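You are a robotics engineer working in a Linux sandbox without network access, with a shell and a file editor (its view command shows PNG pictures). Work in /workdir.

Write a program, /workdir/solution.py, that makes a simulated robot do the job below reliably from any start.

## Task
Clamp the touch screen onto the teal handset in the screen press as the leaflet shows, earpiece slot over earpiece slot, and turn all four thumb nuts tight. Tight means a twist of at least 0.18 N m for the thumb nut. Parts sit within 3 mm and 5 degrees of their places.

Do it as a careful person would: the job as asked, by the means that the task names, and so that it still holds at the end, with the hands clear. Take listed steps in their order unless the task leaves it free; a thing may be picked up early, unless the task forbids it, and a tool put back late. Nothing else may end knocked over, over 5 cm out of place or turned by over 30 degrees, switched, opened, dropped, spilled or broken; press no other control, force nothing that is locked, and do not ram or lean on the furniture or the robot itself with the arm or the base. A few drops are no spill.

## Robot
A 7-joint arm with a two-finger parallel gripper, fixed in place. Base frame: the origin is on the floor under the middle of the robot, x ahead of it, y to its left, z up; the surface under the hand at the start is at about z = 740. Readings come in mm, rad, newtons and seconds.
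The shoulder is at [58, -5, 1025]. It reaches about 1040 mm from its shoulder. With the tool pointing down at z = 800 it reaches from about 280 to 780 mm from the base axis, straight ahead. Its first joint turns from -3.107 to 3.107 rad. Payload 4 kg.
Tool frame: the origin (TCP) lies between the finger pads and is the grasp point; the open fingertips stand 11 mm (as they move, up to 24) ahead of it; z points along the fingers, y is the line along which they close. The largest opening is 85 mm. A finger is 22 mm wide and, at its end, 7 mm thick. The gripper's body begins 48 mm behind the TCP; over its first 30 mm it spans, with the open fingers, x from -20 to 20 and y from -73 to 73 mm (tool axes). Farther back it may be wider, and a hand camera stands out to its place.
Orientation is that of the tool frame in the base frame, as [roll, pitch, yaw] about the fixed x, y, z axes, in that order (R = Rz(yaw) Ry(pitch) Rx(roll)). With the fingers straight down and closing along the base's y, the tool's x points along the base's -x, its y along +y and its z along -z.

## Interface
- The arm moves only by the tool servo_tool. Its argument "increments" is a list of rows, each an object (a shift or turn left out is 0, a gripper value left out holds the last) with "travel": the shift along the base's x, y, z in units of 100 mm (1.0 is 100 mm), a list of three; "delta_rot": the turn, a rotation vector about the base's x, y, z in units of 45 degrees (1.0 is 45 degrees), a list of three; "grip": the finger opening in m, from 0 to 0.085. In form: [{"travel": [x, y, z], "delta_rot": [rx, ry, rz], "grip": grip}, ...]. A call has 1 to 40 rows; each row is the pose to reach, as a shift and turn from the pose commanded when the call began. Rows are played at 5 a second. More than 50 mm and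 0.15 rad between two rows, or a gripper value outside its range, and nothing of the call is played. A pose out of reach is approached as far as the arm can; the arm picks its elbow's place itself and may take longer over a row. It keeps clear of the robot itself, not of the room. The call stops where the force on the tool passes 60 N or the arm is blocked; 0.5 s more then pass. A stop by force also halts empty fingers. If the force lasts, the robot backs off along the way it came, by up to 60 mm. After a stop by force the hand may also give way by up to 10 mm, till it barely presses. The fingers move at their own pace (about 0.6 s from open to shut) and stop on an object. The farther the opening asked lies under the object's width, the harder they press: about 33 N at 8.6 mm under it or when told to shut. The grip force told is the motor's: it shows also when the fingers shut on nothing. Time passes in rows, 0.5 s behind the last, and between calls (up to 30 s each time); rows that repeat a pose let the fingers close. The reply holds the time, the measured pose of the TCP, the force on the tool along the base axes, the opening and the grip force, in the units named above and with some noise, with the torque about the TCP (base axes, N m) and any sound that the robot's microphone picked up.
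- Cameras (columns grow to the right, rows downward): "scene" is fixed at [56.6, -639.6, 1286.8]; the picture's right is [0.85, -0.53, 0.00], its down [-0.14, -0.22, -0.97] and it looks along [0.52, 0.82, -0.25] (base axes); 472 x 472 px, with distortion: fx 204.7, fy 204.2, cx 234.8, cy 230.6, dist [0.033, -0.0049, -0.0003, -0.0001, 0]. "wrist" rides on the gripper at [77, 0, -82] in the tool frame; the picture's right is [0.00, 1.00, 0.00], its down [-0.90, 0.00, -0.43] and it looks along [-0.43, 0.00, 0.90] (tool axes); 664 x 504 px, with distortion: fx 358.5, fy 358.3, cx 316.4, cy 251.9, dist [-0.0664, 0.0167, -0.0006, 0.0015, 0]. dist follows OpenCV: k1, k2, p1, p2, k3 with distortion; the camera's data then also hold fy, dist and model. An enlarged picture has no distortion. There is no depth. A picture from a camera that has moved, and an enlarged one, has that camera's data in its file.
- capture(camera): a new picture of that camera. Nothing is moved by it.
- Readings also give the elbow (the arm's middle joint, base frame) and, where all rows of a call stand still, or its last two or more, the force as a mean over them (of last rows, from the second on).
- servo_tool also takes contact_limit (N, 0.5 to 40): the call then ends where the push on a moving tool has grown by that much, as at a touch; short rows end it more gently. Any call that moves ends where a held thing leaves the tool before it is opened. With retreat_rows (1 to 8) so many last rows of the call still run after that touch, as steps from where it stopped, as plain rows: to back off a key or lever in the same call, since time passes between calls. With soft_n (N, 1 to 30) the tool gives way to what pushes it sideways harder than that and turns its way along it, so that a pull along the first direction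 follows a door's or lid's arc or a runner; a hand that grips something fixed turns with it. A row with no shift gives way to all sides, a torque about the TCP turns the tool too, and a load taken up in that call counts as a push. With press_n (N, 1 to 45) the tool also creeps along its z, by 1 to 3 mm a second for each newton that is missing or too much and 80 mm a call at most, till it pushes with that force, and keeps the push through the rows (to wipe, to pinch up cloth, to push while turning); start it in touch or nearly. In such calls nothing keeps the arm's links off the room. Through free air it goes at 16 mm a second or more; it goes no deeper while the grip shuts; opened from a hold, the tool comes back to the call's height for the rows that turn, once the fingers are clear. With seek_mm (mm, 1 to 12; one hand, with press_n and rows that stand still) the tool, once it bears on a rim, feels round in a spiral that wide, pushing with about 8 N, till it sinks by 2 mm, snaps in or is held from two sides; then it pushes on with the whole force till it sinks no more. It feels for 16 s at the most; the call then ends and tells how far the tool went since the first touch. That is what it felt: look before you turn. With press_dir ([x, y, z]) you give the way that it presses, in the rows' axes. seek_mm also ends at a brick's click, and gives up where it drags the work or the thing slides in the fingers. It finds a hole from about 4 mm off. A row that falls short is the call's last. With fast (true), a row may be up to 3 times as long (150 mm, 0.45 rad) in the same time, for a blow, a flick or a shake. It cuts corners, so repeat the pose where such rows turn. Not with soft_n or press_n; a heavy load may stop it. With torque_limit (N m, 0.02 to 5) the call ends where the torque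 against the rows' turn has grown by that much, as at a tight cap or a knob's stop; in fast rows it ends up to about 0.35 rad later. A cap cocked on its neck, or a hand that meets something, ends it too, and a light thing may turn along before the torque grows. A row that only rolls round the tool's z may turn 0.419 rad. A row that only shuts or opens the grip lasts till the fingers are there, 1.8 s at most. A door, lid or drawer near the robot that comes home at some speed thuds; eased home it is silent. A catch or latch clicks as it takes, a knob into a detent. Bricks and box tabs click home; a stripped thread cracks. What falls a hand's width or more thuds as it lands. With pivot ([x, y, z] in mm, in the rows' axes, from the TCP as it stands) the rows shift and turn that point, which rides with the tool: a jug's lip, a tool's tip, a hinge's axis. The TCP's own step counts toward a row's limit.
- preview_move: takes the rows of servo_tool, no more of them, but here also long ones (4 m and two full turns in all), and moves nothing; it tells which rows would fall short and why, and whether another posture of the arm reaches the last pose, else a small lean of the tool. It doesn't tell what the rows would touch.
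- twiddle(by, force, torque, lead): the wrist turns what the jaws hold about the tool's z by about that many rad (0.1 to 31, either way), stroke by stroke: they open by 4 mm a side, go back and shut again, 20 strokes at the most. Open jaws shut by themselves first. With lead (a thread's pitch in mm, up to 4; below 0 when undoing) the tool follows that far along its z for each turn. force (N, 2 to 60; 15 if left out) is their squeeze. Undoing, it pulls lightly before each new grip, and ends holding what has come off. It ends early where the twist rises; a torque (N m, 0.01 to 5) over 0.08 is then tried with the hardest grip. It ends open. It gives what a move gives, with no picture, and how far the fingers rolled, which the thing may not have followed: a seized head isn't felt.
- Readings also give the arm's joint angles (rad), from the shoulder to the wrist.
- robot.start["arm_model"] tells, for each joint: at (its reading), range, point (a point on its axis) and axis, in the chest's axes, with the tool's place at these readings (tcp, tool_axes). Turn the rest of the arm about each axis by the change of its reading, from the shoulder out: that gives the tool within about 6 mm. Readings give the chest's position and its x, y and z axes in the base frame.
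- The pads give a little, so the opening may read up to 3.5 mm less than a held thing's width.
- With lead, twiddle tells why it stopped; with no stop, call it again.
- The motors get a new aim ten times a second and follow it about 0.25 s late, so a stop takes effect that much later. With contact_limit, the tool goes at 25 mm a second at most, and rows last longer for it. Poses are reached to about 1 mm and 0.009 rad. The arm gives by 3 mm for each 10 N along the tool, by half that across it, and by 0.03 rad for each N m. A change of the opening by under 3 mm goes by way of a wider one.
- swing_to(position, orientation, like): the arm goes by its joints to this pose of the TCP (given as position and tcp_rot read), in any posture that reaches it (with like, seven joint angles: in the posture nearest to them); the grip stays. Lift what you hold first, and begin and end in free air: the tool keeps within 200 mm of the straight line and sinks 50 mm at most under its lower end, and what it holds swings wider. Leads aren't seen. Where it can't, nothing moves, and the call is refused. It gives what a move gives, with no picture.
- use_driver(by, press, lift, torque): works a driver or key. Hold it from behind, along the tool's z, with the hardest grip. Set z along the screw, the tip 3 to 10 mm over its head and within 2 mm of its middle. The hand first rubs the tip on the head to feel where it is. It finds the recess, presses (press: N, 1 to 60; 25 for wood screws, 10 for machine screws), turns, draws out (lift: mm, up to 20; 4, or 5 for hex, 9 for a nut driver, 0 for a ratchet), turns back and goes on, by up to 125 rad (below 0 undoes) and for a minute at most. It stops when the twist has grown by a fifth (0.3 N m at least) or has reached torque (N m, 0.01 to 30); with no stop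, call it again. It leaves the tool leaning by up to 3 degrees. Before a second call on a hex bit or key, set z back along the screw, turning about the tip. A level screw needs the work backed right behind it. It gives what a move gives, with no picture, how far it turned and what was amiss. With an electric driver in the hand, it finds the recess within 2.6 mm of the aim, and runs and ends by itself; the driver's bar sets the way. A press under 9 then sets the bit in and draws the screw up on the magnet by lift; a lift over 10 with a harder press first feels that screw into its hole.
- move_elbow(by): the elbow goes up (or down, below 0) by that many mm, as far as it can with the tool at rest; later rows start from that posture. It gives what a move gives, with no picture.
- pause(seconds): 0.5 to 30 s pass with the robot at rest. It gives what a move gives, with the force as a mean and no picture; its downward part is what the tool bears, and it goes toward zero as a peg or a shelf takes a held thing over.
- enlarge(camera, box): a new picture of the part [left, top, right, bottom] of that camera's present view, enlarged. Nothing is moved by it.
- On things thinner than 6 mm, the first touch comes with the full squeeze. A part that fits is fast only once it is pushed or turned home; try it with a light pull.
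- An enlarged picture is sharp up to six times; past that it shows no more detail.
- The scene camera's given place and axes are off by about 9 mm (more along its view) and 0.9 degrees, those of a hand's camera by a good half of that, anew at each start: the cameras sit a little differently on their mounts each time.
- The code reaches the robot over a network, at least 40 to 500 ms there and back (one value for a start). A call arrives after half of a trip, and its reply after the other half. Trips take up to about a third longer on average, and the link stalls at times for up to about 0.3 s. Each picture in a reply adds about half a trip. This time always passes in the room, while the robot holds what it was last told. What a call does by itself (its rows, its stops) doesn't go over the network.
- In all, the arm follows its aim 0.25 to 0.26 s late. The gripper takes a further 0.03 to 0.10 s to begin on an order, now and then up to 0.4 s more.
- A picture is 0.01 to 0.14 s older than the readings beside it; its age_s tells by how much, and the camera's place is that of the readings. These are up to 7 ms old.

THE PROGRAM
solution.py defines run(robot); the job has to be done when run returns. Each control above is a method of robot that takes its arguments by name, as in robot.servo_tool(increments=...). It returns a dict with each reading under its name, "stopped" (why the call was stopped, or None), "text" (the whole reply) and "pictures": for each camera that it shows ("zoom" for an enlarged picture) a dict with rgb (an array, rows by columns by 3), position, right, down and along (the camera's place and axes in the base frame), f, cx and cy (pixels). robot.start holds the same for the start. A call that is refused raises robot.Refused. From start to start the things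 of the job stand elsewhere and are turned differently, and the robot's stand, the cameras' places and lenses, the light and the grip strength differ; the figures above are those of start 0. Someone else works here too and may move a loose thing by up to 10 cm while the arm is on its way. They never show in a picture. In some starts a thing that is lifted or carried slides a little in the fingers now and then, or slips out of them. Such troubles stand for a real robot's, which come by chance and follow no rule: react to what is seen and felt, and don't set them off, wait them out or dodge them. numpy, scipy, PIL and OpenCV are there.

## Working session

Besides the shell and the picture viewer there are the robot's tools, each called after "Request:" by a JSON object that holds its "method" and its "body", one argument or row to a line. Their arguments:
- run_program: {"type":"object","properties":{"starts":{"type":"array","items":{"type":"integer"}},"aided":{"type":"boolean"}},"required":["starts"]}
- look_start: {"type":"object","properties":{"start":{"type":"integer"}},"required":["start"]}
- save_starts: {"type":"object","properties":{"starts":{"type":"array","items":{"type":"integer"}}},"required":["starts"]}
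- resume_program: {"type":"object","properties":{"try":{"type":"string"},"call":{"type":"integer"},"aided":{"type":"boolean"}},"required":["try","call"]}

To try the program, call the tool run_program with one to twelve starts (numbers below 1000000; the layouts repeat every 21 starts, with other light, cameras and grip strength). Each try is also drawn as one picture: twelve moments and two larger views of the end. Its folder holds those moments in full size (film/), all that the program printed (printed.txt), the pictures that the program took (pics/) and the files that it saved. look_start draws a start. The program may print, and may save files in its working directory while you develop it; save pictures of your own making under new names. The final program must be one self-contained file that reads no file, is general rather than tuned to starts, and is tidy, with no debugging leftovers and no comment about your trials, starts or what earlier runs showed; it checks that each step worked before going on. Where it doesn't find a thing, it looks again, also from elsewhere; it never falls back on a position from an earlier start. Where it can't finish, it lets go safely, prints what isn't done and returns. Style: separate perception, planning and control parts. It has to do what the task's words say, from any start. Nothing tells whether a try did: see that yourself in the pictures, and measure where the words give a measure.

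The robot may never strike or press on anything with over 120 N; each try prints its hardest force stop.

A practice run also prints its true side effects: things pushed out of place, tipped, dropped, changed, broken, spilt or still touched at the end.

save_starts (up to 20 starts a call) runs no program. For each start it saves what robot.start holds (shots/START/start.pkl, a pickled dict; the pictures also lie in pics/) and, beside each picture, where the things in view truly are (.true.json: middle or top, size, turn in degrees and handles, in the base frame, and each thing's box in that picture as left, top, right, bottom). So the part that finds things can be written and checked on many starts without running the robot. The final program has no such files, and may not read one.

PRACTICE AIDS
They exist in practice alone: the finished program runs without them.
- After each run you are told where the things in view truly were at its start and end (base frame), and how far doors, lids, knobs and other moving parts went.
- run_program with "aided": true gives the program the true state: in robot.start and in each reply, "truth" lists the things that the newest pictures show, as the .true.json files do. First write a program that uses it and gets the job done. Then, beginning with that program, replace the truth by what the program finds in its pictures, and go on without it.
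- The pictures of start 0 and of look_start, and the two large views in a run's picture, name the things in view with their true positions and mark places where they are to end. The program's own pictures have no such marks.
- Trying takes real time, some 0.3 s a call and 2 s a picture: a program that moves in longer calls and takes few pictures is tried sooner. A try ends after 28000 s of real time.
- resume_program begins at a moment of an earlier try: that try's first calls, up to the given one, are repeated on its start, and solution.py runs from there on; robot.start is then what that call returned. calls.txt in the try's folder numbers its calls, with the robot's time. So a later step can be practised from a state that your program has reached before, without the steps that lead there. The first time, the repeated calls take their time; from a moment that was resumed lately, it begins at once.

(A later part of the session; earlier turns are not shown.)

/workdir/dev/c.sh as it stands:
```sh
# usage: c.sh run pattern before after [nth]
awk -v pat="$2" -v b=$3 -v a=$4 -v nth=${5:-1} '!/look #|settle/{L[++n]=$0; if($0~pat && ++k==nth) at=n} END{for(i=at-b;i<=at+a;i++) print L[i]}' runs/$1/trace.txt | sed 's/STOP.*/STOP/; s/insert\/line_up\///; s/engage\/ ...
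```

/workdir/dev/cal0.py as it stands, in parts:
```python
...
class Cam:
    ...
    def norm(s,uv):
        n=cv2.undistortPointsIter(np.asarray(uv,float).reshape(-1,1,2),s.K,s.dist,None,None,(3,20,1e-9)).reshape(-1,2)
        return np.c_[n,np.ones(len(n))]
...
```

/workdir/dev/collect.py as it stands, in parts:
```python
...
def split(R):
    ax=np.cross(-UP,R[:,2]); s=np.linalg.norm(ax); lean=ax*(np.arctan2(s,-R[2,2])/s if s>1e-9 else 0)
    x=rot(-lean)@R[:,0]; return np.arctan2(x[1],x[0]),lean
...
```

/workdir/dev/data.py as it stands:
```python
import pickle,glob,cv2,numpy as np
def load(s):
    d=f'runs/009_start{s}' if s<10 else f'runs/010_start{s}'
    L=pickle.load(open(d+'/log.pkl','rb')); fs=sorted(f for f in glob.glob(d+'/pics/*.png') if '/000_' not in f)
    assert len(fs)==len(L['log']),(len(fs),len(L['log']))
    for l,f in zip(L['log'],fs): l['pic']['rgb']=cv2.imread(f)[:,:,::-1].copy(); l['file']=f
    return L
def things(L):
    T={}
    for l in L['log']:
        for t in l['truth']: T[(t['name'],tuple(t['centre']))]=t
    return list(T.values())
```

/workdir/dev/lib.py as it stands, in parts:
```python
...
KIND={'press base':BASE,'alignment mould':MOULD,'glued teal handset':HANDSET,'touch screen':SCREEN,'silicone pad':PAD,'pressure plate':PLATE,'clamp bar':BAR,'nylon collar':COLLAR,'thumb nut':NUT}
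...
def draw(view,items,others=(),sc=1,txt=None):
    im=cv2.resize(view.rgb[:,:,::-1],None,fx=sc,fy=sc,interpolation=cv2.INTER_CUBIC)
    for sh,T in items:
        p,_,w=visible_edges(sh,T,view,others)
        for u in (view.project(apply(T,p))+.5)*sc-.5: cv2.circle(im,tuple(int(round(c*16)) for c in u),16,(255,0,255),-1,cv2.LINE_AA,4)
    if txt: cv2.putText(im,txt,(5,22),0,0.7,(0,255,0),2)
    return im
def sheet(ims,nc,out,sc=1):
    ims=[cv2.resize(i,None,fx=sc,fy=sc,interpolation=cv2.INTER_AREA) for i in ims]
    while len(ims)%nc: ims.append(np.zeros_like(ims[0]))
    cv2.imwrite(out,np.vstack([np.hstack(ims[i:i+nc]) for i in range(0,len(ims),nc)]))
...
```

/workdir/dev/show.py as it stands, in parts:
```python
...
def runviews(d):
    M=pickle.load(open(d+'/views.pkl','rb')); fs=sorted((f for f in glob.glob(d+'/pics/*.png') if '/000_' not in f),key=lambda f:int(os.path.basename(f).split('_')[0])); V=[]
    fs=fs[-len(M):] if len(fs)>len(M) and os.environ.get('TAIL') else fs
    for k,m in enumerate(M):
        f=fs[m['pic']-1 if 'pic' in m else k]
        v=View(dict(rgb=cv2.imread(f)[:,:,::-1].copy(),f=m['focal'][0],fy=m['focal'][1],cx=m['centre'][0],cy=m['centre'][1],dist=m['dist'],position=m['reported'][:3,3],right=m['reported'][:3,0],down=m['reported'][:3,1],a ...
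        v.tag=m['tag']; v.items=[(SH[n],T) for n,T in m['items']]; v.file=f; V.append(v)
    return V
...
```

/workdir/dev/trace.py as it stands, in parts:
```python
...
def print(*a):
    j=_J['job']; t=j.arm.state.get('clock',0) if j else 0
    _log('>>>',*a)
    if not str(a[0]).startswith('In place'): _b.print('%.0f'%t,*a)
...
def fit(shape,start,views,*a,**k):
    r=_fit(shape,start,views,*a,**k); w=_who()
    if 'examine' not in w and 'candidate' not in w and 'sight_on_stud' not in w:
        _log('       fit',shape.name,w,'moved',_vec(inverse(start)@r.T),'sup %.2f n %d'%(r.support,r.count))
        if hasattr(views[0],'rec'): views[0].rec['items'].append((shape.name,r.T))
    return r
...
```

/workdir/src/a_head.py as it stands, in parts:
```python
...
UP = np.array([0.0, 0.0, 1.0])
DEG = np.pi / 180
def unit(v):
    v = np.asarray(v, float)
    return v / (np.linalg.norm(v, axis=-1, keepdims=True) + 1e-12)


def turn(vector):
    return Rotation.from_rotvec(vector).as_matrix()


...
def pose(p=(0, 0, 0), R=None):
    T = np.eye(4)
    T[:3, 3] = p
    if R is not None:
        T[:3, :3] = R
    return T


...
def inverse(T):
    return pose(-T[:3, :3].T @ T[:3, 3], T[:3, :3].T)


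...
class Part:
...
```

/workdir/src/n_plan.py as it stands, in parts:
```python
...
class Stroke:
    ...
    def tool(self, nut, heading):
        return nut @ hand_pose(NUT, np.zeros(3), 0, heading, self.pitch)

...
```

```bash
cd /workdir; ls runs | tail -20; cat runs/021_start14/printed.txt | tail -30; grep -n "engage" runs/021_start14/trace.txt | sed 's/  */ /g' | cut -c1-190 | tail -40
```

```text
013_start2
014_start0
014_start2
014_start7
015_start2
016_start2
017_start0
017_start13
017_start2
017_start7
018_start0
019_start2
020_start2
020_start4
021_start1
021_start11
021_start14
021_start3
021_start4
021_start8
660 Setback: a part is stuck in the press.
682 Setback: a part is stuck in the press.
704 Setback: a part is stuck in the press.
725 Setback: a part is stuck in the press.
745 Setback: a part is stuck in the press.
768 Setback: a part is stuck in the press.
790 Setback: a part is stuck in the press.
812 Setback: a part is stuck in the press.
833 Setback: a part is stuck in the press.
833 Stopping: a step has failed too often.
836 Not done: nut 1, nut 2, nut 3, nut 4, tightening the nuts.
596: 408 look #112 engage/line_up/measure_load
597: fit nut engage/line_up/measure_load moved [-2.32 -0.15 -2.93 1.45 -0. -7.08] sup 0.64 n 138
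598: fit nut engage/line_up/measure_load moved [-2.84 -0.27 -3.61 0.27 0.14 -6.8 ] sup 0.66 n 146
599: fit nut engage/line_up/measure_load moved [-5.25 -0.11 -2.99 0.19 9.31 -5.56] sup 0.66 n 148
600: fit nut engage/line_up/measure_load moved [-0.66 -0.17 -4.21 1.81 -8.08 -7.05] sup 0.65 n 143
601: 409 look #113 engage/line_up/track_press
602: fit base engage/line_up/track_press moved [-0.23 0.71 0.02 -0.01 0. 0.22] sup 0.57 n 237
603: 410 578.9 engage/line_up r2 [770.89 179.72 851.21] y74 F [-0.2 0.5 -1.4] Mz -0.03 w 27.7 gf 23.0 
604: 411 580.0 engage/line_up/settle r2 [772.89 180.62 851.71] y74 F [ 0.6 0.1 -0.3] Mz -0.02 w 27.7 gf 22.7 
605: 412 580.9 engage/line_up/settle r1 [772.89 180.52 851.51] y74 F [-0.4 -0.7 -0.7] Mz -0.02 w 27.7 gf 23.1 
606: 413 581.7 engage/line_up/settle r1 [772.89 180.52 851.61] y74 F [ 0.5 0.1 -0.1] Mz 0.03 w 27.7 gf 22.7 
607: 414 582.6 engage/line_up/settle r1 [772.49 181.12 851.72] y74 F [ 0. 0.3 -0.4] Mz 0.0 w 27.7 gf 22.8 
609: 415 583.8 engage/lower/feel r3 [772.19 181.92 846.71] y74 F [-1.2 0. 3.3] Mz 0.0 w 27.7 gf 22.7 
610: 416 584.7 engage r1 [772.29 181.82 846.71] y74 F [-0.9 -0.1 2.8] Mz 0.02 w 27.7 gf 22.6 
611: 417 588.9 engage/twist r18 [775.16 178.72 846.71] y-46 F [0.4 0.1 4.8] Mz -0.02 w 27.7 gf 22.7 
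613: 418 590.0 engage/holds r2 [775.06 178.52 846.91] y-46 F [-0.6 0.3 -0.6] Mz 0.04 w 27.7 gf 22.9 
614: 419 591.0 engage/holds r2 [775.36 179.02 851.41] y-46 F [ 0.3 -0.8 -1.2] Mz 0.01 w 27.7 gf 22.4 
615: 420 592.1 engage/draw_out/feel r2 [775.36 178.92 852.71] y-46 F [-1.1 0.2 -0.6] Mz -0.01 w 27.7 gf 23.0 
617: 422 look #114 engage/line_up/measure_load
618: fit nut engage/line_up/measure_load moved [-0.13 0. 0.12 -0.3 0.1 0.45] sup 0.64 n 143
619: fit nut engage/line_up/measure_load moved [-0.07 -0.11 0.69 -1.74 3.76 0.15] sup 0.70 n 143
620: fit nut engage/line_up/measure_load moved [-2.44 -0.21 0.8 -0.85 11.25 -0.44] sup 0.64 n 138
621: fit nut engage/line_up/measure_load moved [ 1.75 0.07 -0.12 -0.85 -4.66 0.53] sup 0.70 n 143
622: 423 look #115 engage/line_up/track_press
623: fit base engage/line_up/track_press moved [ 0.08 -0.03 0.02 -0. 0. -0.05] sup 0.58 n 187
624: 424 599.0 engage/line_up r2 [772.3 180.13 850.76] y81 F [ 0.3 -1.1 -1.1] Mz -0.01 w 27.7 gf 23.1 
625: 425 600.0 engage/line_up/settle r2 [772.2 180.13 850.56] y81 F [ 0. 0.9 -1.2] Mz 0.04 w 27.7 gf 23.1 
626: 426 601.1 engage/line_up/settle r2 [772.4 178.43 849.96] y81 F [-0.4 0.3 -0.4] Mz -0.02 w 27.7 gf 21.9 
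627: 427 602.0 engage/line_up/settle r1 [772.4 178.43 849.96] y81 F [ 0.2 -0.1 -0.6] Mz 0.02 w 27.7 gf 22.8 
628: 428 602.8 engage/line_up/settle r1 [771.6 179.33 850.66] y81 F [ 0.5 -0.2 0. ] Mz 0.03 w 27.7 gf 22.9 
629: 429 603.9 engage/line_up/settle r2 [771.8 179.23 851.16] y81 F [-0.1 -0.5 -1.4] Mz 0.0 w 27.7 gf 22.7 
631: 430 605.1 engage/lower/feel r3 [771.4 178.63 844.16] y81 F [-2.1 -1. -0.1] Mz -0.01 w 27.7 gf 22.7 
632: 431 622.4 engage/seek r3 [770.41 179.93 841.75] y81 F [-0.33 0.09 7.26] Mz 0.0 w 26.1 gf 23.1 {'the tool went since the first touch': '[-0.9, 1.4, -2.3]'}
633: 432 623.4 engage r2 [770.4 180.03 841.75] y81 F [ 5.4 -10.4 5.8] Mz 0.0 w 26.1 gf 22.9 
634: 433 627.9 engage/twist r19 [772.09 177.75 841.26] y-46 F [ 2.3 -12.8 6.1] Mz 0.06 w 26.1 gf 23.4 
636: 434 628.9 engage/holds r2 [772.19 180.76 841.36] y-46 F [ 4.7 -10.5 0.3] Mz 0.02 w 26.1 gf 22.4 
637: 435 630.0 engage/holds r2 [771.59 184.56 841.46] y-46 F [ 5.8 -6.6 -2.5] Mz 0.03 w 26.1 gf 22.9 
638: 436 631.0 engage/holds r2 [771.39 185.06 841.46] y-46 F [ 4.6 -5.3 -4.7] Mz 0.02 w 26.1 gf 23.2 
639: 437 632.1 engage/holds r2 [771.29 185.06 841.46] y-46 F [ 5.9 -3.8 -3.3] Mz 0.01 w 26.1 gf 22.7 
640: 438 633.5 engage/leave/grip r1 [771.39 185.06 841.36] y-46 F [-0.11 0.1 0.05] Mz 0.0 w 36.3 gf 0.1 
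```

```bash
cd /workdir; for s in 1 3 4 8 11; do echo "--- $s"; cat runs/021_start$s/printed.txt; done; W=170 sh dev/c.sh 021_start8 "missed the mould" 14 6
```

```text
--- 1
328 Setback: the bar has left the fingers.
334 The bar is not where it was expected; looking for it.
1072 Setback: the press is not where it was.
1088 Setback: the press is not where it was.
1103 Setback: the press is not where it was.
1119 Setback: the press is not where it was.
1133 Setback: the press is not where it was.
1148 Setback: the press is not where it was.
1551 The screen is clamped and all four nuts are tight.
--- 3
171 Setback: the mould has left the fingers.
176 The mould is not where it was expected; looking for it.
1456 The screen is clamped and all four nuts are tight.
--- 4
285 Setback: the press is not where it was.
806 Setback: the press is not where it was.
1613 Setback: nut 4 can't be made out on its stud.
1640 Setback: nut 2 can't be made out on its stud.
1785 The screen is clamped and all four nuts are tight.
--- 8
135 Setback: the fingers missed the mould.
212 Setback: the handset has left the fingers.
220 The handset is not where it was expected; looking for it.
768 Setback: a part is stuck in the press.
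1145 Setback: the press is not where it was.
1483 The screen is clamped and all four nuts are tight.
--- 11
341 Setback: the bar has moved.
348 The bar is not where it was expected; looking for it.
786 Setback: the nut lies askew in the fingers.
1392 Setback: the press is not where it was.
1787 The screen is clamped and all four nuts are tight.
 63 112.1 free_hand/rise/travel r1 [441.53 319.77 875.57] y40 F [-0.03 0.1 -0.03] Mz 0.04 w 85.3 gf 0.1 
 64 113.5 inspect/views_from/travel r4 [476.44 366.43 919.77] y48 F [ 0.2 -0.1 0.1] Mz -0.02 w 85.3 gf 0.1 
 66 115.2 inspect/views_from/travel r5 [386.55 446.82 920.66] y48 F [ 0.3 -0.4 -0.3] Mz -0.04 w 85.3 gf 0.1 
 examine base at [440.59 417.09 739.01] yaw -129.4 tilt 0.1 moved [-0.29 -0.39 -0.61] sup 0.60 lik 0.73
=== state 67 the mould on its pins
 68 118.9 inspect/views_from/travel r9 [577.3 388.34 866.25] y32 F [ 0. -0.1 0.2] Mz 0.01 w 85.3 gf 0.1 
 70 120.6 inspect/views_from/travel r5 [638.2 286.27 864.75] y32 F [ 1.5 -0.1 0.4] Mz 0.0 w 85.3 gf 0.1 
 examine mould at [669.59 375.72 745.04] yaw 124.9 tilt 5.7 moved [-0.38 0.17 0.49] sup 0.49 lik 1.00
 grasp mould polar [ 31.66 716.46 768.52 -86.74 0. 0. ] open 58 cost 0.5 held [ 0.08 0. 23.5 -1.71 -0. -179.99]
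 72 127.8 move_aside/pick/travel r19 [670.19 377.75 817.49] y-55 F [-1. -0.1 0.3] Mz -0.02 w 58.0 gf 0.1 
 fit mould move_aside/pick moved [-0.16 -0.76 -0.3 0.17 0.18 -0. ] sup 0.58 n 486
 74 130.8 move_aside/pick/feel r11 [671.28 376.69 769.3 ] y-55 F [-0.4 -0.1 0.1] Mz 0.02 w 58.0 gf 0.0 
 77 133.8 pick/close_on/grip r1 [670.78 377.19 774.3 ] y-55 F [-0.63 -0.27 4.27] Mz 0.01 w 31.1 gf 0.0 
 78 135.2 move_aside/pick/grip r1 [670.68 377.19 774.5 ] y-55 F [0.27 0.16 0.06] Mz -0.02 w 58.0 gf 0.0 
>>> Setback: the fingers missed the mould.
 79 136.6 free_hand/rise/travel r4 [667.88 373.09 865.8 ] y-55 F [0.5 0.5 0.8] Mz -0.01 w 58.0 gf 0.1 
=== state 79 the mould on its pins
 80 140.4 inspect/views_from/travel r16 [639.68 288.2 865.53] y31 F [-0.6 0. 0. ] Mz 0.01 w 85.4 gf 0.1 
 82 142.1 inspect/views_from/travel r5 [577.26 390.34 865.3 ] y32 F [-0.1 0.5 0.3] Mz 0.02 w 85.4 gf 0.0 
 examine mould at [676.71 379.47 744.63] yaw 123.9 tilt 5.1 moved [ 7.1 3.71 -0.41] sup 0.54 lik 1.00
 grasp mould polar [ 31.6 724.48 769.14 -80.67 -5.92 -0.97] open 61 cost 1.7 held [ -2.67 0. 24.38 8.58 -0. -179.8 ]
```

```bash
cd /workdir; W=170 sh dev/c.sh 021_start11 "askew" 16 3; sed -n 585,610p runs/021_start14/trace.txt | sed 's/  */ /g' | cut -c1-170
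```

```text
 439 763.8 free_hand/rise/travel r1 [529.88 379.07 871.17] y-78 F [-0.24 -0.2 -0.29] Mz 0.0 w 35.9 gf 0.1 
=== state 439 nut 4
 440 767.3 inspect/views_from/travel r13 [617.24 47.15 865.35] y-1 F [-1.1 -1.1 0.3] Mz 0.03 w 85.2 gf 0.1 
 442 769.6 inspect/views_from/travel r5 [616.61 -72.93 865.05] y-1 F [ 0.4 0.4 -0.3] Mz 0.03 w 85.2 gf 0.1 
 examine nut at [652.15 -13.81 740.32] yaw -1.4 tilt 0.0 moved [-0.2 -0.52 0.23] sup 0.70 lik 1.00
 grasp nut polar [ -1.34 592.27 767.12 14.9 1.54 -5.8 ] open 40 cost 0.5 held [-2.76 0. 26.66 -0.01 -6.02 -0. ]
 444 773.8 pick/travel r9 [651.58 -12.75 817.14] y14 F [-0.7 0.6 -0.2] Mz -0.03 w 40.7 gf 0.0 
 fit nut pick moved [ 0.09 0.13 0.02 -0.02 0.09 0.43] sup 0.72 n 165
 446 777.6 pick/feel r12 [652.19 -14.88 767.88] y14 F [-0.5 -0.6 1.3] Mz 0.04 w 40.4 gf 0.0 
 449 781.1 pick/close_on/grip r1 [651.79 -13.88 766.48] y14 F [ 0.43 -0.02 1.6 ] Mz 0.02 w 27.9 gf 31.9 
 450 786.5 line_up/carry/travel r22 [573.07 494.36 870.18] y128 F [ 0.1 -0.1 -0.2] Mz 0.02 w 27.9 gf 31.9 
 fit nut measure_load moved [-2.81 -0.97 -2.36 0.29 0.17 0.14] sup 0.67 n 133
 fit nut measure_load moved [-4.52 -1.71 -4.48 -0.69 2. 0.32] sup 0.66 n 145
 fit nut measure_load moved [-6.09 -2.13 -3.23 -2.8 10.09 0.26] sup 0.65 n 145
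 fit nut measure_load moved [-2.6 -1.19 -5.24 1.57 -6.32 0.24] sup 0.65 n 145
 fit base track_press moved [ 1.09 0.09 0. -0. 0. 0.07] sup 0.58 n 201
>>> Setback: the nut lies askew in the fingers.
 453 793.1 park/carry/travel r22 [655.29 -14.94 874.83] y-1 F [ 0.4 -0.2 -0.9] Mz 0.01 w 27.9 gf 31.9 
 454 794.5 free_hand/park r3 [656.19 -14.34 803.93] y-1 F [-0.1 -1.1 -0.3] Mz -0.01 w 27.9 gf 32.2 
 455 797.4 free_hand/park/feel r9 [655.59 -14.04 766.73] y-1 F [ 0. -0.3 -0.4] Mz -0.02 w 27.9 gf 31.6 STOP
 examine nut at [ 457.63 -103.86 745.4 ] yaw -5.6 tilt 0.0 moved [0.1 0.18 0.73] sup 0.71 lik 1.00
 grasp nut polar [-14.6 410.75 772.84 -51. -8.55 -6.92] open 40 cost 0.7 held [ -4.9 0. 27. -0.01 -11. -0. ]
 400 563.6 pick/travel r13 [ 458.03 -102.6 822.75] y-66 F [0.5 0.3 0.8] Mz -0.01 w 40.7 gf 0.1 
 401 565.3 pick/travel/raise_elbow move_elbow r0 [ 458.63 -103.2 823.05] y-66 F [-0.2 0.3 -0.2] Mz -0.01 w 40.7 gf 0.1 
 402 look #111 pick
 fit nut pick moved [-0.11 0.18 -0.04 0.02 -0.02 -0.5 ] sup 0.74 n 171
 403 568.5 pick/feel r11 [ 458.17 -103.73 772.65] y-66 F [ 0.6 -1.1 0.4] Mz -0.05 w 40.7 gf 0.0 
 404 569.4 pick/settle r1 [ 458.27 -103.73 772.85] y-66 F [0.2 0.1 0.4] Mz 0.01 w 40.7 gf 0.0 
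 405 570.2 pick/settle r1 [ 456.87 -103.93 772.95] y-66 F [-0.6 0.2 -0.3] Mz 0.01 w 40.7 gf 0.0 
 406 571.3 pick/close_on/grip r1 [ 456.97 -103.83 773.05] y-66 F [0.09 0.25 0.2 ] Mz -0.01 w 28.0 gf 23.0 
 407 577.1 line_up/carry/travel r26 [771.67 180.09 872.45] y74 F [ 0.5 0.7 -1. ] Mz 0.0 w 27.7 gf 22.6 
 408 look #112 engage/line_up/measure_load
 fit nut engage/line_up/measure_load moved [-2.32 -0.15 -2.93 1.45 -0. -7.08] sup 0.64 n 138
 fit nut engage/line_up/measure_load moved [-2.84 -0.27 -3.61 0.27 0.14 -6.8 ] sup 0.66 n 146
 fit nut engage/line_up/measure_load moved [-5.25 -0.11 -2.99 0.19 9.31 -5.56] sup 0.66 n 148
 fit nut engage/line_up/measure_load moved [-0.66 -0.17 -4.21 1.81 -8.08 -7.05] sup 0.65 n 143
 409 look #113 engage/line_up/track_press
 fit base engage/line_up/track_press moved [-0.23 0.71 0.02 -0.01 0. 0.22] sup 0.57 n 237
 410 578.9 engage/line_up r2 [770.89 179.72 851.21] y74 F [-0.2 0.5 -1.4] Mz -0.03 w 27.7 gf 23.0 
 411 580.0 engage/line_up/settle r2 [772.89 180.62 851.71] y74 F [ 0.6 0.1 -0.3] Mz -0.02 w 27.7 gf 22.7 
 412 580.9 engage/line_up/settle r1 [772.89 180.52 851.51] y74 F [-0.4 -0.7 -0.7] Mz -0.02 w 27.7 gf 23.1 
 413 581.7 engage/line_up/settle r1 [772.89 180.52 851.61] y74 F [ 0.5 0.1 -0.1] Mz 0.03 w 27.7 gf 22.7 
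 414 582.6 engage/line_up/settle r1 [772.49 181.12 851.72] y74 F [ 0. 0.3 -0.4] Mz 0.0 w 27.7 gf 22.8 
 lined up: off [ 0.22 -0. 10.5 ] goal z 841.2 drop 0.0
 415 583.8 engage/lower/feel r3 [772.19 181.92 846.71] y74 F [-1.2 0. 3.3] Mz 0.0 w 27.7 gf 22.7 
 416 584.7 engage r1 [772.29 181.82 846.71] y74 F [-0.9 -0.1 2.8] Mz 0.02 w 27.7 gf 22.6 
```

```bash
cd /workdir; for r in runs/017_start{0,2,7} runs/021_start*; do echo $r; awk '/fit nut.*measure_load/{k++; if(k%4==1||k%4==2) {sub(/.*moved/,""); printf "%s |", $0; if(k%4==2) printf "\n"}} /lined up/{if(k>0){sub(/.*goal/,"   goal");g=$0}} /engage\/lower\/feel/{print "      " g, $0}' $r/trace.txt | sed 's/  */ /g; s/engage\/lower\/feel//; s/ Mz.*//' | cut -c1-150; done | head -90
```

```text
runs/017_start0
 [-0.55 -0.19 0.44 -0.08 0.06 7.78] sup 0.71 n 113 | [-2.95 -0.22 -1.71 0.07 2.36 5.42] sup 0.67 n 114 |
 [ 0.86 0.15 0.56 0.07 -0.08 -8.22] sup 0.68 n 113 | [-0.49 -0.33 -0.56 -0.83 1.71 -9.54] sup 0.68 n 113 |
 [-0.21 -0.09 -0.38 -0.28 0.07 0.75] sup 0.67 n 126 | [-0.54 -0.23 -0.66 -0.9 0.48 0.57] sup 0.68 n 127 |
 [ 0.06 -0.11 0.55 -0.35 0.17 2.25] sup 0.68 n 124 | [-0.43 -0.31 0.16 -1.21 0.86 1.55] sup 0.71 n 126 |
runs/017_start2
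 [ 0.25 -0.16 0.52 0.29 0.01 -1.11] sup 0.64 n 120 | [-1.51 -0.07 -1.34 0.71 2.33 0.03] sup 0.61 n 124 |
 [-0.01 -0.09 -0.24 0.13 -0.04 -0.18] sup 0.70 n 125 | [-0.94 -0.14 -0.9 -0. 1.42 -0.58] sup 0.69 n 127 |
 [ 0.04 -0.13 0.17 0.18 -0.05 -1.41] sup 0.71 n 122 | [-0.84 -0.05 -0.56 0.57 0.97 -0.97] sup 0.70 n 121 |
 [ 0.19 -0.02 0.49 0.25 0.15 -0.56] sup 0.68 n 124 | [-0.51 -0.1 -0.13 0.58 1.12 -0.52] sup 0.69 n 123 |
runs/017_start7
 [-0.19 -0.39 0.01 -0.04 -0.1 0.25] sup 0.69 n 145 | [-0.1 -0.4 0.08 -0.11 -0.29 0.28] sup 0.69 n 145 |
 [-0.85 -0.35 -1. -0.21 -0.07 -8.05] sup 0.68 n 113 | [-0.8 -0.48 -0.97 -0.8 -0.23 -8.19] sup 0.68 n 115 |
 [-0.51 -0.29 -0.37 -0.12 -0.05 0.01] sup 0.71 n 134 | [-0.56 -0.36 -0.41 -0.47 0.15 -0.22] sup 0.71 n 135 |
 [-0.31 -0.3 -1.67 -0.06 -0.06 7.3 ] sup 0.68 n 115 | [-1.63 -0.27 -2.97 -0.03 1.21 6.63] sup 0.67 n 118 |
runs/021_start1
 [-0.2 -0.32 -0.32 -0.12 -0.12 8.75] sup 0.66 n 136 | [-3.21 -0.25 -3.32 0.03 2.63 3.16] sup 0.60 n 140 |
 goal z 836.7 drop 0.0 384 595.1  r3 [315.48 519.71 842.53] y-179 F [ 0.3 -0.4 0. ]
 [-0.75 -0.55 -0.24 -0.1 -0.06 -8.41] sup 0.67 n 111 | [-2.3 -0.97 -1.74 -1.01 1.63 -8.94] sup 0.67 n 114 |
 goal z 837.1 drop 0.0 417 648.8  r3 [335.37 646.88 842.19] y-161 F [0. 0.3 2.7]
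 [-0.23 -0.35 0.26 -0.24 0.05 0.56] sup 0.64 n 134 | [-3.41 -0.22 -0.27 0.79 24.58 -0.01] sup 0.46 n 147 |
 goal z 835.2 drop 0.0 447 697.6  r3 [385.52 554.88 840.26] y177 F [1.3 0.2 1.8]
 [ 0.15 -0.44 -0.27 0.55 0.02 0.64] sup 0.63 n 142 | [-0.13 -0.15 -0.28 1.84 1.1 -0.72] sup 0.64 n 143 |
 goal z 837.0 drop 0.0 477 748.8  r3 [268.63 611.66 843.44] y-157 F [ 0.3 0.1 -0.7]
runs/021_start11
 [-0.49 -0.11 -0.35 0.17 0.06 -5.3 ] sup 0.70 n 115 | [-2.3 -0.03 -2.02 0.59 1.81 -4.56] sup 0.70 n 118 |
 goal z 836.2 drop 0.0 351 585.6  r3 [489.17 443.07 841.89] y163 F [ 1.1 -0.1 0.3]
 [-2.42 0.59 -3.18 0.73 -0.16 -8.51] sup 0.66 n 116 | [-4.27 1.01 -6.2 0.67 0.8 -8.72] sup 0.74 n 119 |
 goal z 843.0 drop 0.0 376 630.2  r3 [616.81 438.6 846.08] y109 F [0.3 0.5 0. ]
 [-0.08 0. -0.05 -0.04 0.02 -0.26] sup 0.74 n 120 | [-0.29 0.15 0.3 0.52 1.29 -0.47] sup 0.71 n 119 |
 goal z 843.1 drop 0.0 388 653.0  r3 [615.96 438.57 845.66] y117 F [-0.5 0.5 -0.5]
 [ 1.51 -0.14 2.2 -0.16 0.59 0.96] sup 0.68 n 117 | [-0.06 0.05 0.63 0.36 3.08 0.54] sup 0.72 n 123 |
 goal z 840.9 drop 0.0 404 693.5  r3 [616.57 434.96 844.26] y118 F [ 0.7 -0.5 1.3]
 [ 0.12 -0.13 -0.46 -0.02 -0.07 7.64] sup 0.72 n 115 | [ 0.19 -0.13 -0.41 -0.04 -0.18 7.71] sup 0.72 n 114 |
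 goal z 837.2 drop 0.0 429 745.4  r3 [529.73 378.81 842.25] y156 F [ 0.2 0.1 -4.6]
 [-2.81 -0.97 -2.36 0.29 0.17 0.14] sup 0.67 n 133 | [-4.52 -1.71 -4.48 -0.69 2. 0.32] sup 0.66 n 145 |
 [-3. -0.1 -2.74 0.94 0.17 -9.29] sup 0.69 n 115 | [-3.93 -0.12 -3.74 0.86 1.33 -9.16] sup 0.71 n 115 |
 goal z 839.3 drop 0.0 476 828.5  r3 [576.15 502.26 844.91] y109 F [ 0.8 0.2 -0.3]
 [-0.26 -0.01 -0.25 -0.01 0.27 -0.27] sup 0.69 n 114 | [-1.53 -0.57 -1.81 -1.17 1.74 0.62] sup 0.69 n 116 |
 goal z 839.6 drop 0.0 491 852.6  r3 [575.8 501.82 845.09] y119 F [0.8 0.1 2.5]
 [ 0.22 0. -0.33 -0.04 0.4 -0.07] sup 0.70 n 115 | [-0.81 -0.21 -0.27 -0.68 3.64 0.01] sup 0.70 n 116 |
 goal z 840.0 drop 0.0 505 887.3  r3 [576.03 501.21 844.5 ] y119 F [ 1.6 -0.2 2.2]
runs/021_start14
 [-2.32 -0.15 -2.93 1.45 -0. -7.08] sup 0.64 n 138 | [-2.84 -0.27 -3.61 0.27 0.14 -6.8 ] sup 0.66 n 146 |
 goal z 841.2 drop 0.0 415 583.8  r3 [772.19 181.92 846.71] y74 F [-1.2 0. 3.3]
 [-0.13 0. 0.12 -0.3 0.1 0.45] sup 0.64 n 143 | [-0.07 -0.11 0.69 -1.74 3.76 0.15] sup 0.70 n 143 |
 goal z 840.7 drop 0.0 430 605.1  r3 [771.4 178.63 844.16] y81 F [-2.1 -1. -0.1]
runs/021_start3
 [-0.44 -0.09 0.61 0. 0.01 -7.78] sup 0.69 n 112 | [-1.97 0.1 -1.02 0.32 1.6 -8.6 ] sup 0.69 n 112 |
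 goal z 835.9 drop 0.0 388 597.0  r3 [488.53 541.96 840.16] y169 F [-0.1 -0.9 -0.3]
 [-0.03 -0.07 0.43 -0.21 0.01 -6.47] sup 0.68 n 110 | [-4.15 0.14 -3.86 0.34 3.97 -7.63] sup 0.65 n 112 |
 goal z 835.9 drop 0.0 419 645.6  r3 [362.43 519.22 841.1 ] y177 F [-0.1 -0.7 2.3]
 [-0.24 -0.24 0.76 0.05 0.07 -7.7 ] sup 0.69 n 113 | [-1.69 -0.59 -0.74 -0.45 1.7 -7.78] sup 0.69 n 113 |
 goal z 835.1 drop 0.3 449 695.8  r3 [434.01 594.54 840.1 ] y-169 F [-0.1 -0.8 0.5]
 [ 0.38 -0.1 0.04 -0.01 0.09 -8.69] sup 0.68 n 114 | [-0.39 -0.29 -0.76 -0.37 1.1 -8.9 ] sup 0.68 n 115 |
 goal z 836.3 drop 0.0 487 763.5  r3 [417.79 466.64 841.83] y-175 F [-0.1 0. 1.4]
runs/021_start4
 [ 0.04 -0.22 -0.14 -0.11 0.25 -0.23] sup 0.68 n 145 | [-0.91 -0.05 -0.96 -0.24 1.67 -0.38] sup 0.68 n 144 |
 goal z 837.2 drop 0.0 444 761.9  r3 [382.9 492.73 842.11] y159 F [-0.6 -1.1 2.1]
 [ 0.52 -0.17 0.17 -0.03 -0. -5.81] sup 0.67 n 115 | [-3.36 -0.13 -1.08 0.11 25.23 -3.52] sup 0.39 n 132 |
 [ 0.14 -0.18 0.47 -0.01 -0.09 6.86] sup 0.66 n 113 | [-0.55 -0.59 0.02 -1.09 1.14 6.73] sup 0.66 n 114 |
 goal z 835.2 drop 0.0 499 865.0  r3 [304.58 389.99 840.28] y-170 F [-0.5 -0.1 0.6]
 [-0.31 -0.41 -0.91 0.27 0.01 0.03] sup 0.64 n 123 | [-0.99 -0.37 -1.43 0.82 1.14 -0.46] sup 0.64 n 124 |
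 goal z 837.2 drop 0.0 530 922.4  r3 [306.08 494.6 842.39] y-164 F [ 0.4 -1.2 1.1]
 [ 0.48 -0.13 -0.18 -0.03 -0.06 8.04] sup 0.70 n 114 | [ 0.45 -0.18 -0.23 -0.2 -0.1 8.19] sup 0.69 n 115 |
 goal z 837.7 drop 0.0 557 972.8  r3 [381.72 389.76 843.13] y-177 F [-0.6 0.6 -0.5]
runs/021_start8
 [-1.11 -0.96 -0.5 -0.06 -0.05 -8.89] sup 0.68 n 126 | [-1.06 -0.99 -0.47 -0.23 -0.2 -8.69] sup 0.68 n 125 |
 goal z 836.8 drop 0.0 461 619.4  r3 [455.49 355.39 842.79] y174 F [-0.1 0.3 0.1]
 [-0.66 -0.85 -1.86 -0.06 0.03 -7.95] sup 0.67 n 121 | [-1.05 -0.91 -2.24 -0.1 0.39 -7.42] sup 0.68 n 118 |
 goal z 838.6 drop 0.0 493 668.4  r3 [424.14 479.74 845.27] y-175 F [ 0.1 -0.1 -0.3]
 goal z 838.6 drop 0.0 494 669.4  r2 [424.14 479.84 845.27] y-175 F [-3.2 -2.3 4.7]
 [-0.04 -0.5 0.03 -0.41 0.03 -0.28] sup 0.69 n 136 | [-0.04 -0.69 0.05 -1.31 0.07 -0.33] sup 0.71 n 135 |
 goal z 836.1 drop 0.0 525 721.9  r3 [505.39 413.68 844.27] y160 F [-0.5 0. 0. ]
 goal z 836.1 drop 0.0 526 723.2  r3 [505.39 413.78 844.27] y160 F [0. 0.3 0.4]
 [-0.73 -0.62 -0.38 -0.04 -0.04 -8.35] sup 0.71 n 112 | [-1.83 -0.6 -1.45 -0.21 0.99 -7.96] sup 0.69 n 114 |
 goal z 836.7 drop 0.0 595 830.0  r3 [377.18 421.37 842.84] y170 F [-0.9 0.7 0.7]
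```

```bash
cd /workdir; cat dev/show.py; grep -n "look #.*measure_load" runs/021_start11/trace.txt | tail -9;  grep -n "look #.*measure_load" runs/021_start14/trace.txt | tail -2
```

```text
from lib import *
SH={s.name:s for s in KIND.values()}
def runviews(d):
    M=pickle.load(open(d+'/views.pkl','rb')); fs=sorted((f for f in glob.glob(d+'/pics/*.png') if '/000_' not in f),key=lambda f:int(os.path.basename(f).split('_')[0])); V=[]
    fs=fs[-len(M):] if len(fs)>len(M) and os.environ.get('TAIL') else fs
    for k,m in enumerate(M):
        f=fs[m['pic']-1 if 'pic' in m else k]
        v=View(dict(rgb=cv2.imread(f)[:,:,::-1].copy(),f=m['focal'][0],fy=m['focal'][1],cx=m['centre'][0],cy=m['centre'][1],dist=m['dist'],position=m['reported'][:3,3],right=m['reported'][:3,0],down=m['reported'][:3,1],along=m['reported'][:3,2]),m['opening'],Rig(m['mount'],m['corr']))
        v.tag=m['tag']; v.items=[(SH[n],T) for n,T in m['items']]; v.file=f; V.append(v)
    return V
def fingers(im,v):
    for s in v.fingers:
        cv2.polylines(im,[cv2.convexHull(v.project(apply(v.tool,s.corners)).astype(np.int32))],True,(0,255,255),1)
    return im
if __name__=='__main__':
    V=runviews(sys.argv[1])
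    if len(sys.argv)==2:
        print([(i,v.tag) for i,v in enumerate(V)])
    else:
        idx=eval(sys.argv[2]); nc=int(sys.argv[3]) if len(sys.argv)>3 else 3
        sheet([fingers(draw(V[i],V[i].items,txt=f'{i} {V[i].tag}'),V[i]) for i in idx],nc,'view/a.png',min(1,2.9/nc))
512: 345 look #112 engage/line_up/measure_load
553: 373 look #118 engage/line_up/measure_load
569: 382 look #120 engage/line_up/measure_load
590: 396 look #122 engage/line_up/measure_load
630: 423 look #128 engage/line_up/measure_load
671: 451 look #134 engage/line_up/measure_load
698: 468 look #139 engage/line_up/measure_load
720: 483 look #141 engage/line_up/measure_load
743: 499 look #143 engage/line_up/measure_load
596: 408 look #112 engage/line_up/measure_load
617: 422 look #114 engage/line_up/measure_load
```

```bash
cd /workdir/dev; export OMP_NUM_THREADS=1; cat > t1.py <<'E'
from show import *
V=runviews('runs/021_start11'); W=runviews('runs/021_start14')
ims=[]
for v in [V[112],V[118],V[134],V[139],W[112],W[114]]:
    ims.append(draw(v,v.items[:1],txt=v.tag))
sheet(ims,3,'view/a.png',1)
E
cd ..; python3 dev/t1.py; cat dev/lib.py | head -60
```

```text
import sys,glob,pickle,time,os
sys.path.insert(0,'/workdir/dev')
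from data import *
exec(''.join(open(f).read() for f in sorted(glob.glob('/workdir/src/[a-y]_*.py'))))
np.set_printoptions(suppress=True,precision=2,linewidth=170)
def tcp(r): return pose(r['position'],Rotation.from_euler('xyz',r['tcp_rot']).as_matrix())
def views_of(L,corr=None):
    rig=Rig(inverse(tcp(L['start']))@reported_camera(L['start']['pictures']['wrist']))
    if corr is not None: rig.correction=corr
    V=[View(l['pic'],l['last']['width'],rig) for l in L['log']]
    for v,l in zip(V,L['log']): v.tag=l['tag']; v.thing=l.get('thing'); v.last=l['last']
    return rig,V
def vec(T): return np.r_[T[:3,3],turn_vector(T)*1000]
KIND={'press base':BASE,'alignment mould':MOULD,'glued teal handset':HANDSET,'touch screen':SCREEN,'silicone pad':PAD,'pressure plate':PLATE,'clamp bar':BAR,'nylon collar':COLLAR,'thumb nut':NUT}
def true_pose(t):
    sh=KIND[t['name']]; yaw=np.radians(t['yaw']+(90 if sh is BAR else 0))
    return flat_pose(t['centre'][0],t['centre'][1],np.mean(t['foot_top_z'])-t['size'][2]/2,yaw)
def draw(view,items,others=(),sc=1,txt=None):
    im=cv2.resize(view.rgb[:,:,::-1],None,fx=sc,fy=sc,interpolation=cv2.INTER_CUBIC)
    for sh,T in items:
        p,_,w=visible_edges(sh,T,view,others)
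        for u in (view.project(apply(T,p))+.5)*sc-.5: cv2.circle(im,tuple(int(round(c*16)) for c in u),16,(255,0,255),-1,cv2.LINE_AA,4)
    if txt: cv2.putText(im,txt,(5,22),0,0.7,(0,255,0),2)
    return im
def sheet(ims,nc,out,sc=1):
    ims=[cv2.resize(i,None,fx=sc,fy=sc,interpolation=cv2.INTER_AREA) for i in ims]
    while len(ims)%nc: ims.append(np.zeros_like(ims[0]))
    cv2.imwrite(out,np.vstack([np.hstack(ims[i:i+nc]) for i in range(0,len(ims),nc)]))
def loaded(s):
    L=load(s); rig,V=views_of(L,pickle.load(open(f'dev/cal/{s}_all.pkl','rb'))); return L,rig,V
```

View /workdir/view/a.png

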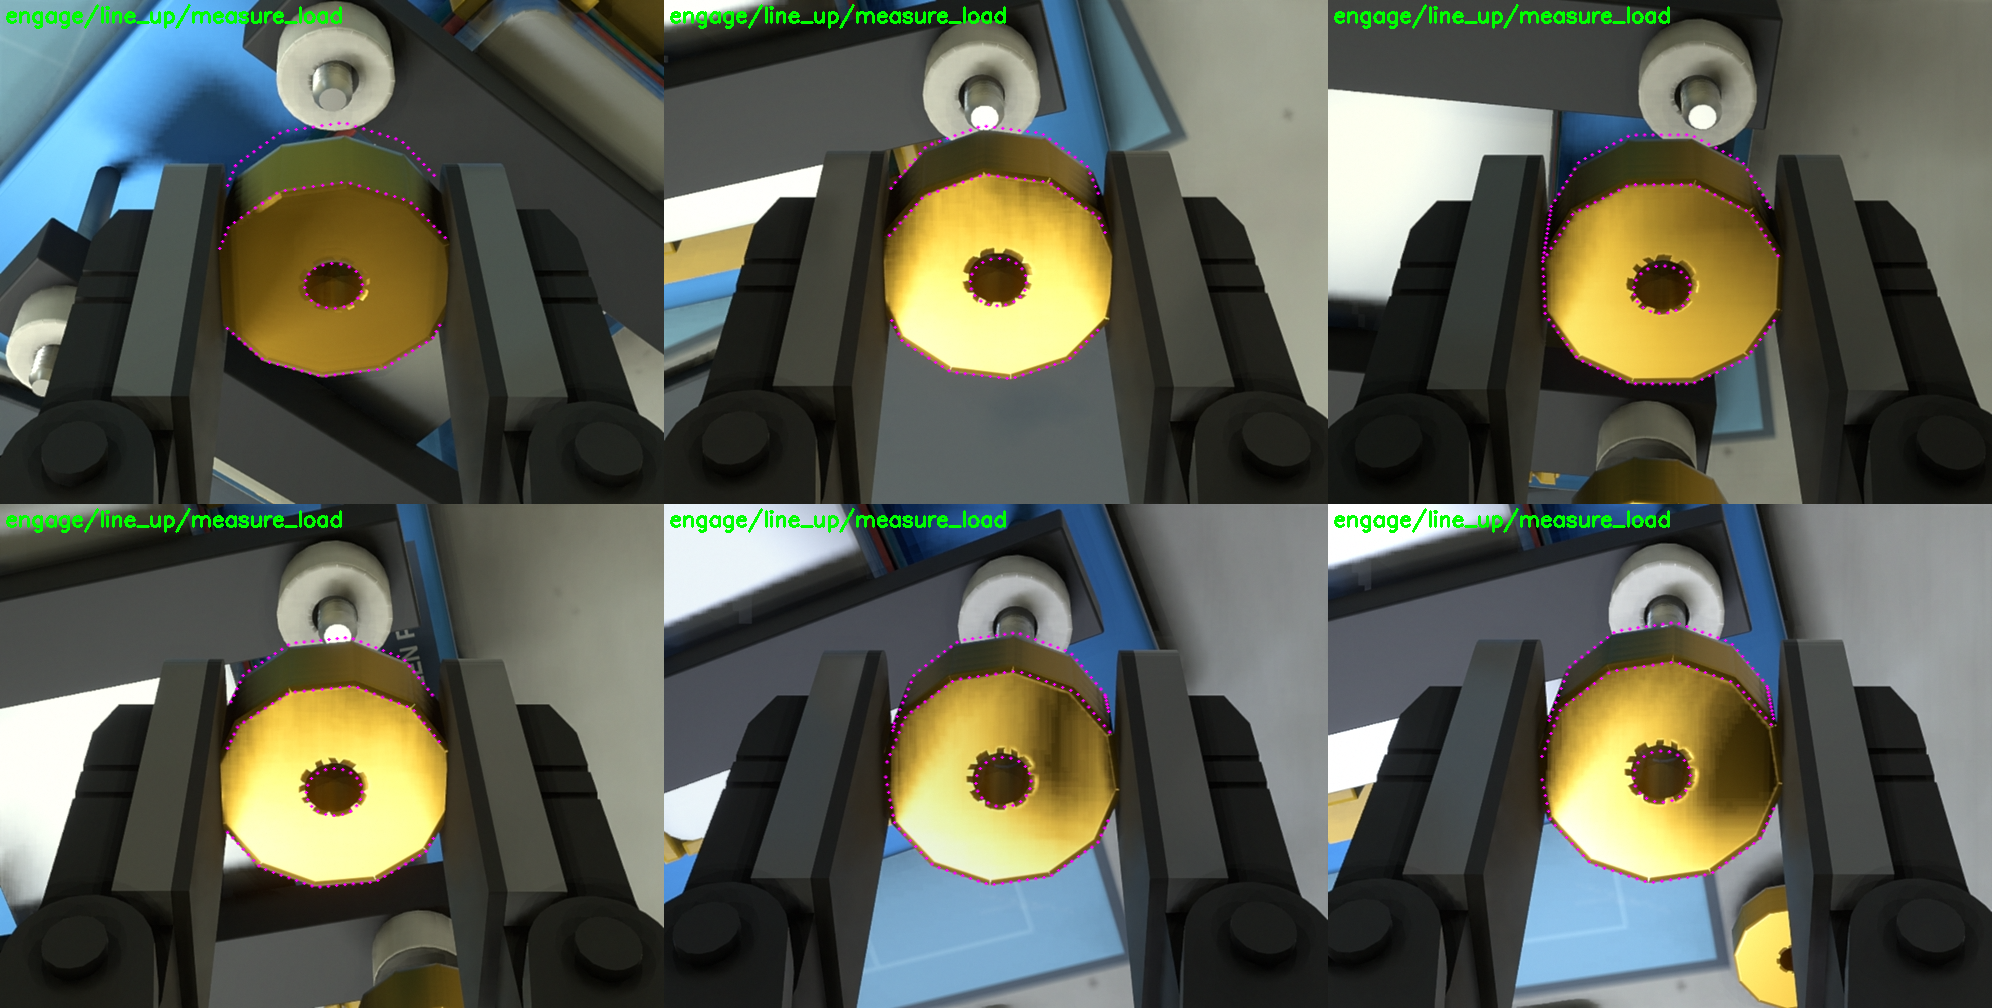

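```bash
cd /workdir; python3 - <<'E'
import re,glob,numpy as np
np.set_printoptions(suppress=True,precision=1,linewidth=200)
for f in sorted(glob.glob('runs/01[3-9]_*/trace.txt')+glob.glob('runs/02*_*/trace.txt')):
    L=[l for l in open(f) if 'fit' in l and 'measure_load' in l]
    for k in range(0,len(L)-3,4):
        R=[(l.split()[1],np.array(re.search(r'\[(.*)\]',l).group(1).split(),float),float(re.search(r'sup (\S+)',l).group(1))) for l in L[k:k+4]]
        s=max(R[1:],key=lambda r:r[2]); b=s if s[2]>R[0][2]+.04 else R[0]
        if np.linalg.norm(b[1][:3])>1.5 or np.linalg.norm(b[1][3:5])>2: print(f.split('/')[1],b[0],b[1],b[2],'kept' if b is R[0] else 'SLID (kept %s %.2f)'%(R[0][1][:3],R[0][2]))
E
```

```text
015_start2 pad [ 0.6 -0.3  1.6 -0.5 -3.9 -0. ] 0.7 kept
015_start2 bar [ 0.  -0.1 -2.5 -0.  -0.3  0.1] 0.71 kept
017_start0 handset [-0.7  0.1  1.4  0.2  1.8  0.3] 0.57 kept
017_start0 collar [-1.3  0.1  1.1  0.8 16.8 -0.3] 0.68 SLID (kept [ 0.6 -0.1  1.3] 0.48)
017_start13 mould [-0.   0.  -1.7 -0.1 -0.1 -0.1] 0.56 kept
017_start13 handset [-0.1  0.1 -3.3  0.1 -0.2 -0.1] 0.57 kept
017_start13 plate [ 0.3  0.  -5.8 -0.1  0.3  0.1] 0.73 kept
017_start7 collar [-0.6 -0.3  1.6 -0.  -0.   0.6] 0.71 kept
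017_start7 nut [-0.3 -0.3 -1.7 -0.1 -0.1  7.3] 0.68 kept
021_start1 collar [-0.9 -0.4  1.3  0.3 -0.   4.6] 0.67 kept
021_start11 nut [-4.3  1.  -6.2  0.7  0.8 -8.7] 0.74 SLID (kept [-2.4  0.6 -3.2] 0.66)
021_start11 nut [ 1.5 -0.1  2.2 -0.2  0.6  1. ] 0.68 kept
021_start11 nut [-2.8 -1.  -2.4  0.3  0.2  0.1] 0.67 kept
021_start11 nut [-3.  -0.1 -2.7  0.9  0.2 -9.3] 0.69 kept
021_start14 pad [ 1.8 -0.   0.   0.   0.2 -0. ] 0.74 kept
021_start14 pad [ 0.5  0.  -1.4  0.1 -3.5 -0.1] 0.75 kept
021_start14 collar [-0.7  0.1  0.4  0.2  4.8 -0.4] 0.7 SLID (kept [ 1.  -0.1  2.3] 0.59)
021_start14 nut [-2.3 -0.1 -2.9  1.4 -0.  -7.1] 0.64 kept
021_start14 nut [-0.1 -0.1  0.7 -1.7  3.8  0.1] 0.7 SLID (kept [-0.1  0.   0.1] 0.64)
021_start4 screen [ 0.1 -0.2  0.1 -3.   0.3 -0.3] 0.68 SLID (kept [-0.1 -0.6 -0.2] 0.62)
021_start8 pad [ 2.5  0.5 -2.3 -0.4 -8.7 -0.4] 0.73 SLID (kept [-1.3  0.6 -0.1] 0.63)
021_start8 collar [-1.4 -0.6  1.2  0.1  0.1  1.6] 0.68 kept
021_start8 nut [-1.1 -1.  -0.5 -0.1 -0.1 -8.9] 0.68 kept
021_start8 nut [-0.7 -0.8 -1.9 -0.1  0.  -8. ] 0.67 kept
```

```bash
cd /workdir; export OMP_NUM_THREADS=1; cat > dev/t1.py <<'E'
from show import *
M=pickle.load(open('runs/021_start11/views.pkl','rb'))
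print([t for t in M[118]['truth'] if t['name']=='thumb nut'][:2])
E
python3 dev/t1.py | cut -c1-900; cat dev/tnut.py
```

```text
[{'name': 'thumb nut', 'centre': [619.0, 436.0, 851.0], 'size': [28.0, 28.0, 13.0], 'yaw': -95.0, 'tilt': 0, 'foot_top_z': [845.0, 858.0]}, {'name': 'thumb nut', 'centre': [653.0, -13.0, 746.0], 'size': [28.0, 28.0, 13.0], 'yaw': 59.0, 'tilt': 0, 'foot_top_z': [740.0, 753.0]}]
from show import *
for s in (2,0,7):
    d=f'runs/017_start{s}'; V=runviews(d); M=pickle.load(open(d+'/views.pkl','rb')); S=pickle.load(open(d+'/states.pkl','rb')); st=S[max(S)]
    built=[Part(SH[n],np.array(T)) for n,T in st['built']]
    for v,m in list(zip(V,M)):
        if 'tighten' not in v.tag: continue
        base=[T for sh,T in v.items if sh is BASE][-1]
        seat=min(leaflet_steps()[-4:],key=lambda q:np.linalg.norm((base@q.T)[:2,3]-v.tool[:2,3]))
        place=base@seat.T
        others=[Part(BASE,base)]+[Part(p.shape,base@p.T) for p in built if np.linalg.norm(p.T[:3,3]-seat.T[:3,3])>1]
        tr=[t for t in m['truth'] if t['name']=='thumb nut']; t=min(tr,key=lambda t:np.linalg.norm(np.array(t['centre'][:2])-place[:2,3]))
        out=[]
        for lat in (0.15,0.5):
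            r=surest(sight(NUT,spun(shifted(place,UP*z),a),[v],others,2.0,slack=(lat,lat,3,0.01,0.01,0.3)) for z in (-1,2,5) for a in (0,0.26))
            out.append('z %.2f sup %.2f lik %.1f'%(r.part.T[2,3]-t['foot_top_z'][0],r.support,r.likeness))
        print(s,seat.label,t['foot_top_z'],t['yaw'],*out,sep=' | ')
```

```bash
cd /workdir; export OMP_NUM_THREADS=1; cat > dev/tload.py <<'E'
from show import *
import re
out={'nut':[],'collar':[]}
for d in ['runs/017_start%d'%s for s in (0,2,7)]+sorted(glob.glob('runs/021_*')):
    V=runviews(d); M=pickle.load(open(d+'/views.pkl','rb')); L=open(d+'/trace.txt').read().split('\n'); fresh=False
    for i,l in enumerate(L):
        if 'grasp ' in l: fresh=True
        m=re.search(r'look #(\d+).*measure_load',l)
        if m and fresh and L[i+1].split()[1] in out:
            fresh=False; v=V[int(m.group(1))]; sh,T=v.items[0]
            mv=np.array(re.search(r'\[(.*)\]',L[i+1]).group(1).split(),float); bel=T@inverse(pose(mv[:3],turn(mv[3:]*DEG)))
            tr=[t for t in M[int(m.group(1))]['truth'] if KIND.get(t['name']) is sh]
            t=min(tr,key=lambda t:np.linalg.norm(np.array(t['centre'])-Part(sh,bel).middle))
            ac=unit(v.tool[:3,1]*(1,1,0)); ax=np.c_[np.cross(ac,UP),ac,UP]
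            E=lambda T:(Part(sh,T).middle-t['centre'])@ax
            row=[E(bel),E(T)]; sup=[]
            for dr in (0.4,0.2,0.1):
                r=fit(sh,bel,[v],2.0,(dr,1,3,0.01,0.01,0.3),axes=ax); row.append(E(r.T)); sup.append(r.support)
            out[sh.name].append(row)
            if np.abs(np.array(row)[:,0]).max()>1.3: print(d[5:],sh.name,*np.round(row,1),np.round(sup,2),t['tilt'])
for k,a in out.items():
    a=np.array(a); print(k,len(a),'\nmean',*a.mean(0),'\nrms',*np.sqrt((a**2).mean(0)))
E
python3 dev/tload.py
```

```text
017_start0 collar [-1.7  0.   0.5] [-0.6  0.3  0.5] [-1.4  0.3  1.4] [-1.6  0.3  1.6] [-1.7  0.3  1.7] [0.73 0.72 0.72] 0
017_start0 collar [-1.8 -0.  -0.1] [-1.1  0.2 -0.3] [-1.6  0.2  0.4] [-1.7  0.2  0.6] [-1.8  0.2  0.7] [0.73 0.72 0.72] 0
017_start0 nut [ 2.  -0.1 -0.7] [ 1.1  0.  -0.2] [ 1.7  0.  -0.9] [ 1.9  0.  -1. ] [ 2.   0.  -1.1] [0.68 0.67 0.66] 0
017_start2 collar [ 0.9 -0.4 -0.8] [ 1.4 -0.3 -0.6] [ 1.  -0.3 -0.1] [ 0.9 -0.3  0.1] [ 0.9 -0.3  0.1] [0.69 0.68 0.68] 0
021_start11 nut [0.4 0.1 0.7] [ 2.9  0.2 -2.4] [0.4 0.2 0.3] [0.4 0.2 0.3] [0.4 0.2 0.3] [0.68 0.68 0.68] 0
021_start11 nut [-0.5 -0.1  0.8] [ 2.4  0.1 -1.6] [-0.3  0.1  1.4] [-0.4  0.1  1.6] [-0.5  0.1  1.7] [0.67 0.66 0.66] 1
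021_start11 nut [ 0.2 -0.   0.5] [ 3.2  0.2 -2.2] [0.4 0.2 0.9] [0.2 0.2 1.1] [0.2 0.2 1.2] [0.69 0.69 0.69] 1
021_start14 collar [1.4 0.1 0.8] [1.1 0.5 0.2] [ 1.3  0.5 -0.2] [ 1.4  0.5 -0.3] [ 1.4  0.5 -0.4] [0.71 0.71 0.7 ] 1
021_start14 nut [0.1 0.1 0.9] [ 2.5  0.4 -2. ] [0.4 0.4 0.9] [0.2 0.4 1.1] [0.2 0.4 1.2] [0.69 0.68 0.68] 0
021_start3 collar [ 1.1  0.5 -0.7] [ 1.5  0.6 -0.3] [1.2 0.6 0.1] [1.2 0.6 0.2] [1.1 0.6 0.2] [0.71 0.71 0.71] 0
nut 35 
mean [ 0.19 -0.26  0.46] [ 0.66 -0.01  0.03] [ 0.25 -0.    0.51] [ 0.21 -0.    0.56] [ 0.19 -0.    0.58] 
rms [0.55 0.56 0.87] [1.08 0.44 0.85] [0.51 0.44 0.76] [0.53 0.43 0.85] [0.54 0.43 0.89]
collar 37 
mean [ 0.2   0.09 -0.39] [ 0.57  0.36 -0.11] [0.3  0.37 0.23] [0.23 0.37 0.33] [0.21 0.37 0.36] 
rms [0.71 0.34 0.78] [0.82 0.51 0.36] [0.7  0.52 0.49] [0.71 0.52 0.6 ] [0.71 0.52 0.63]
```

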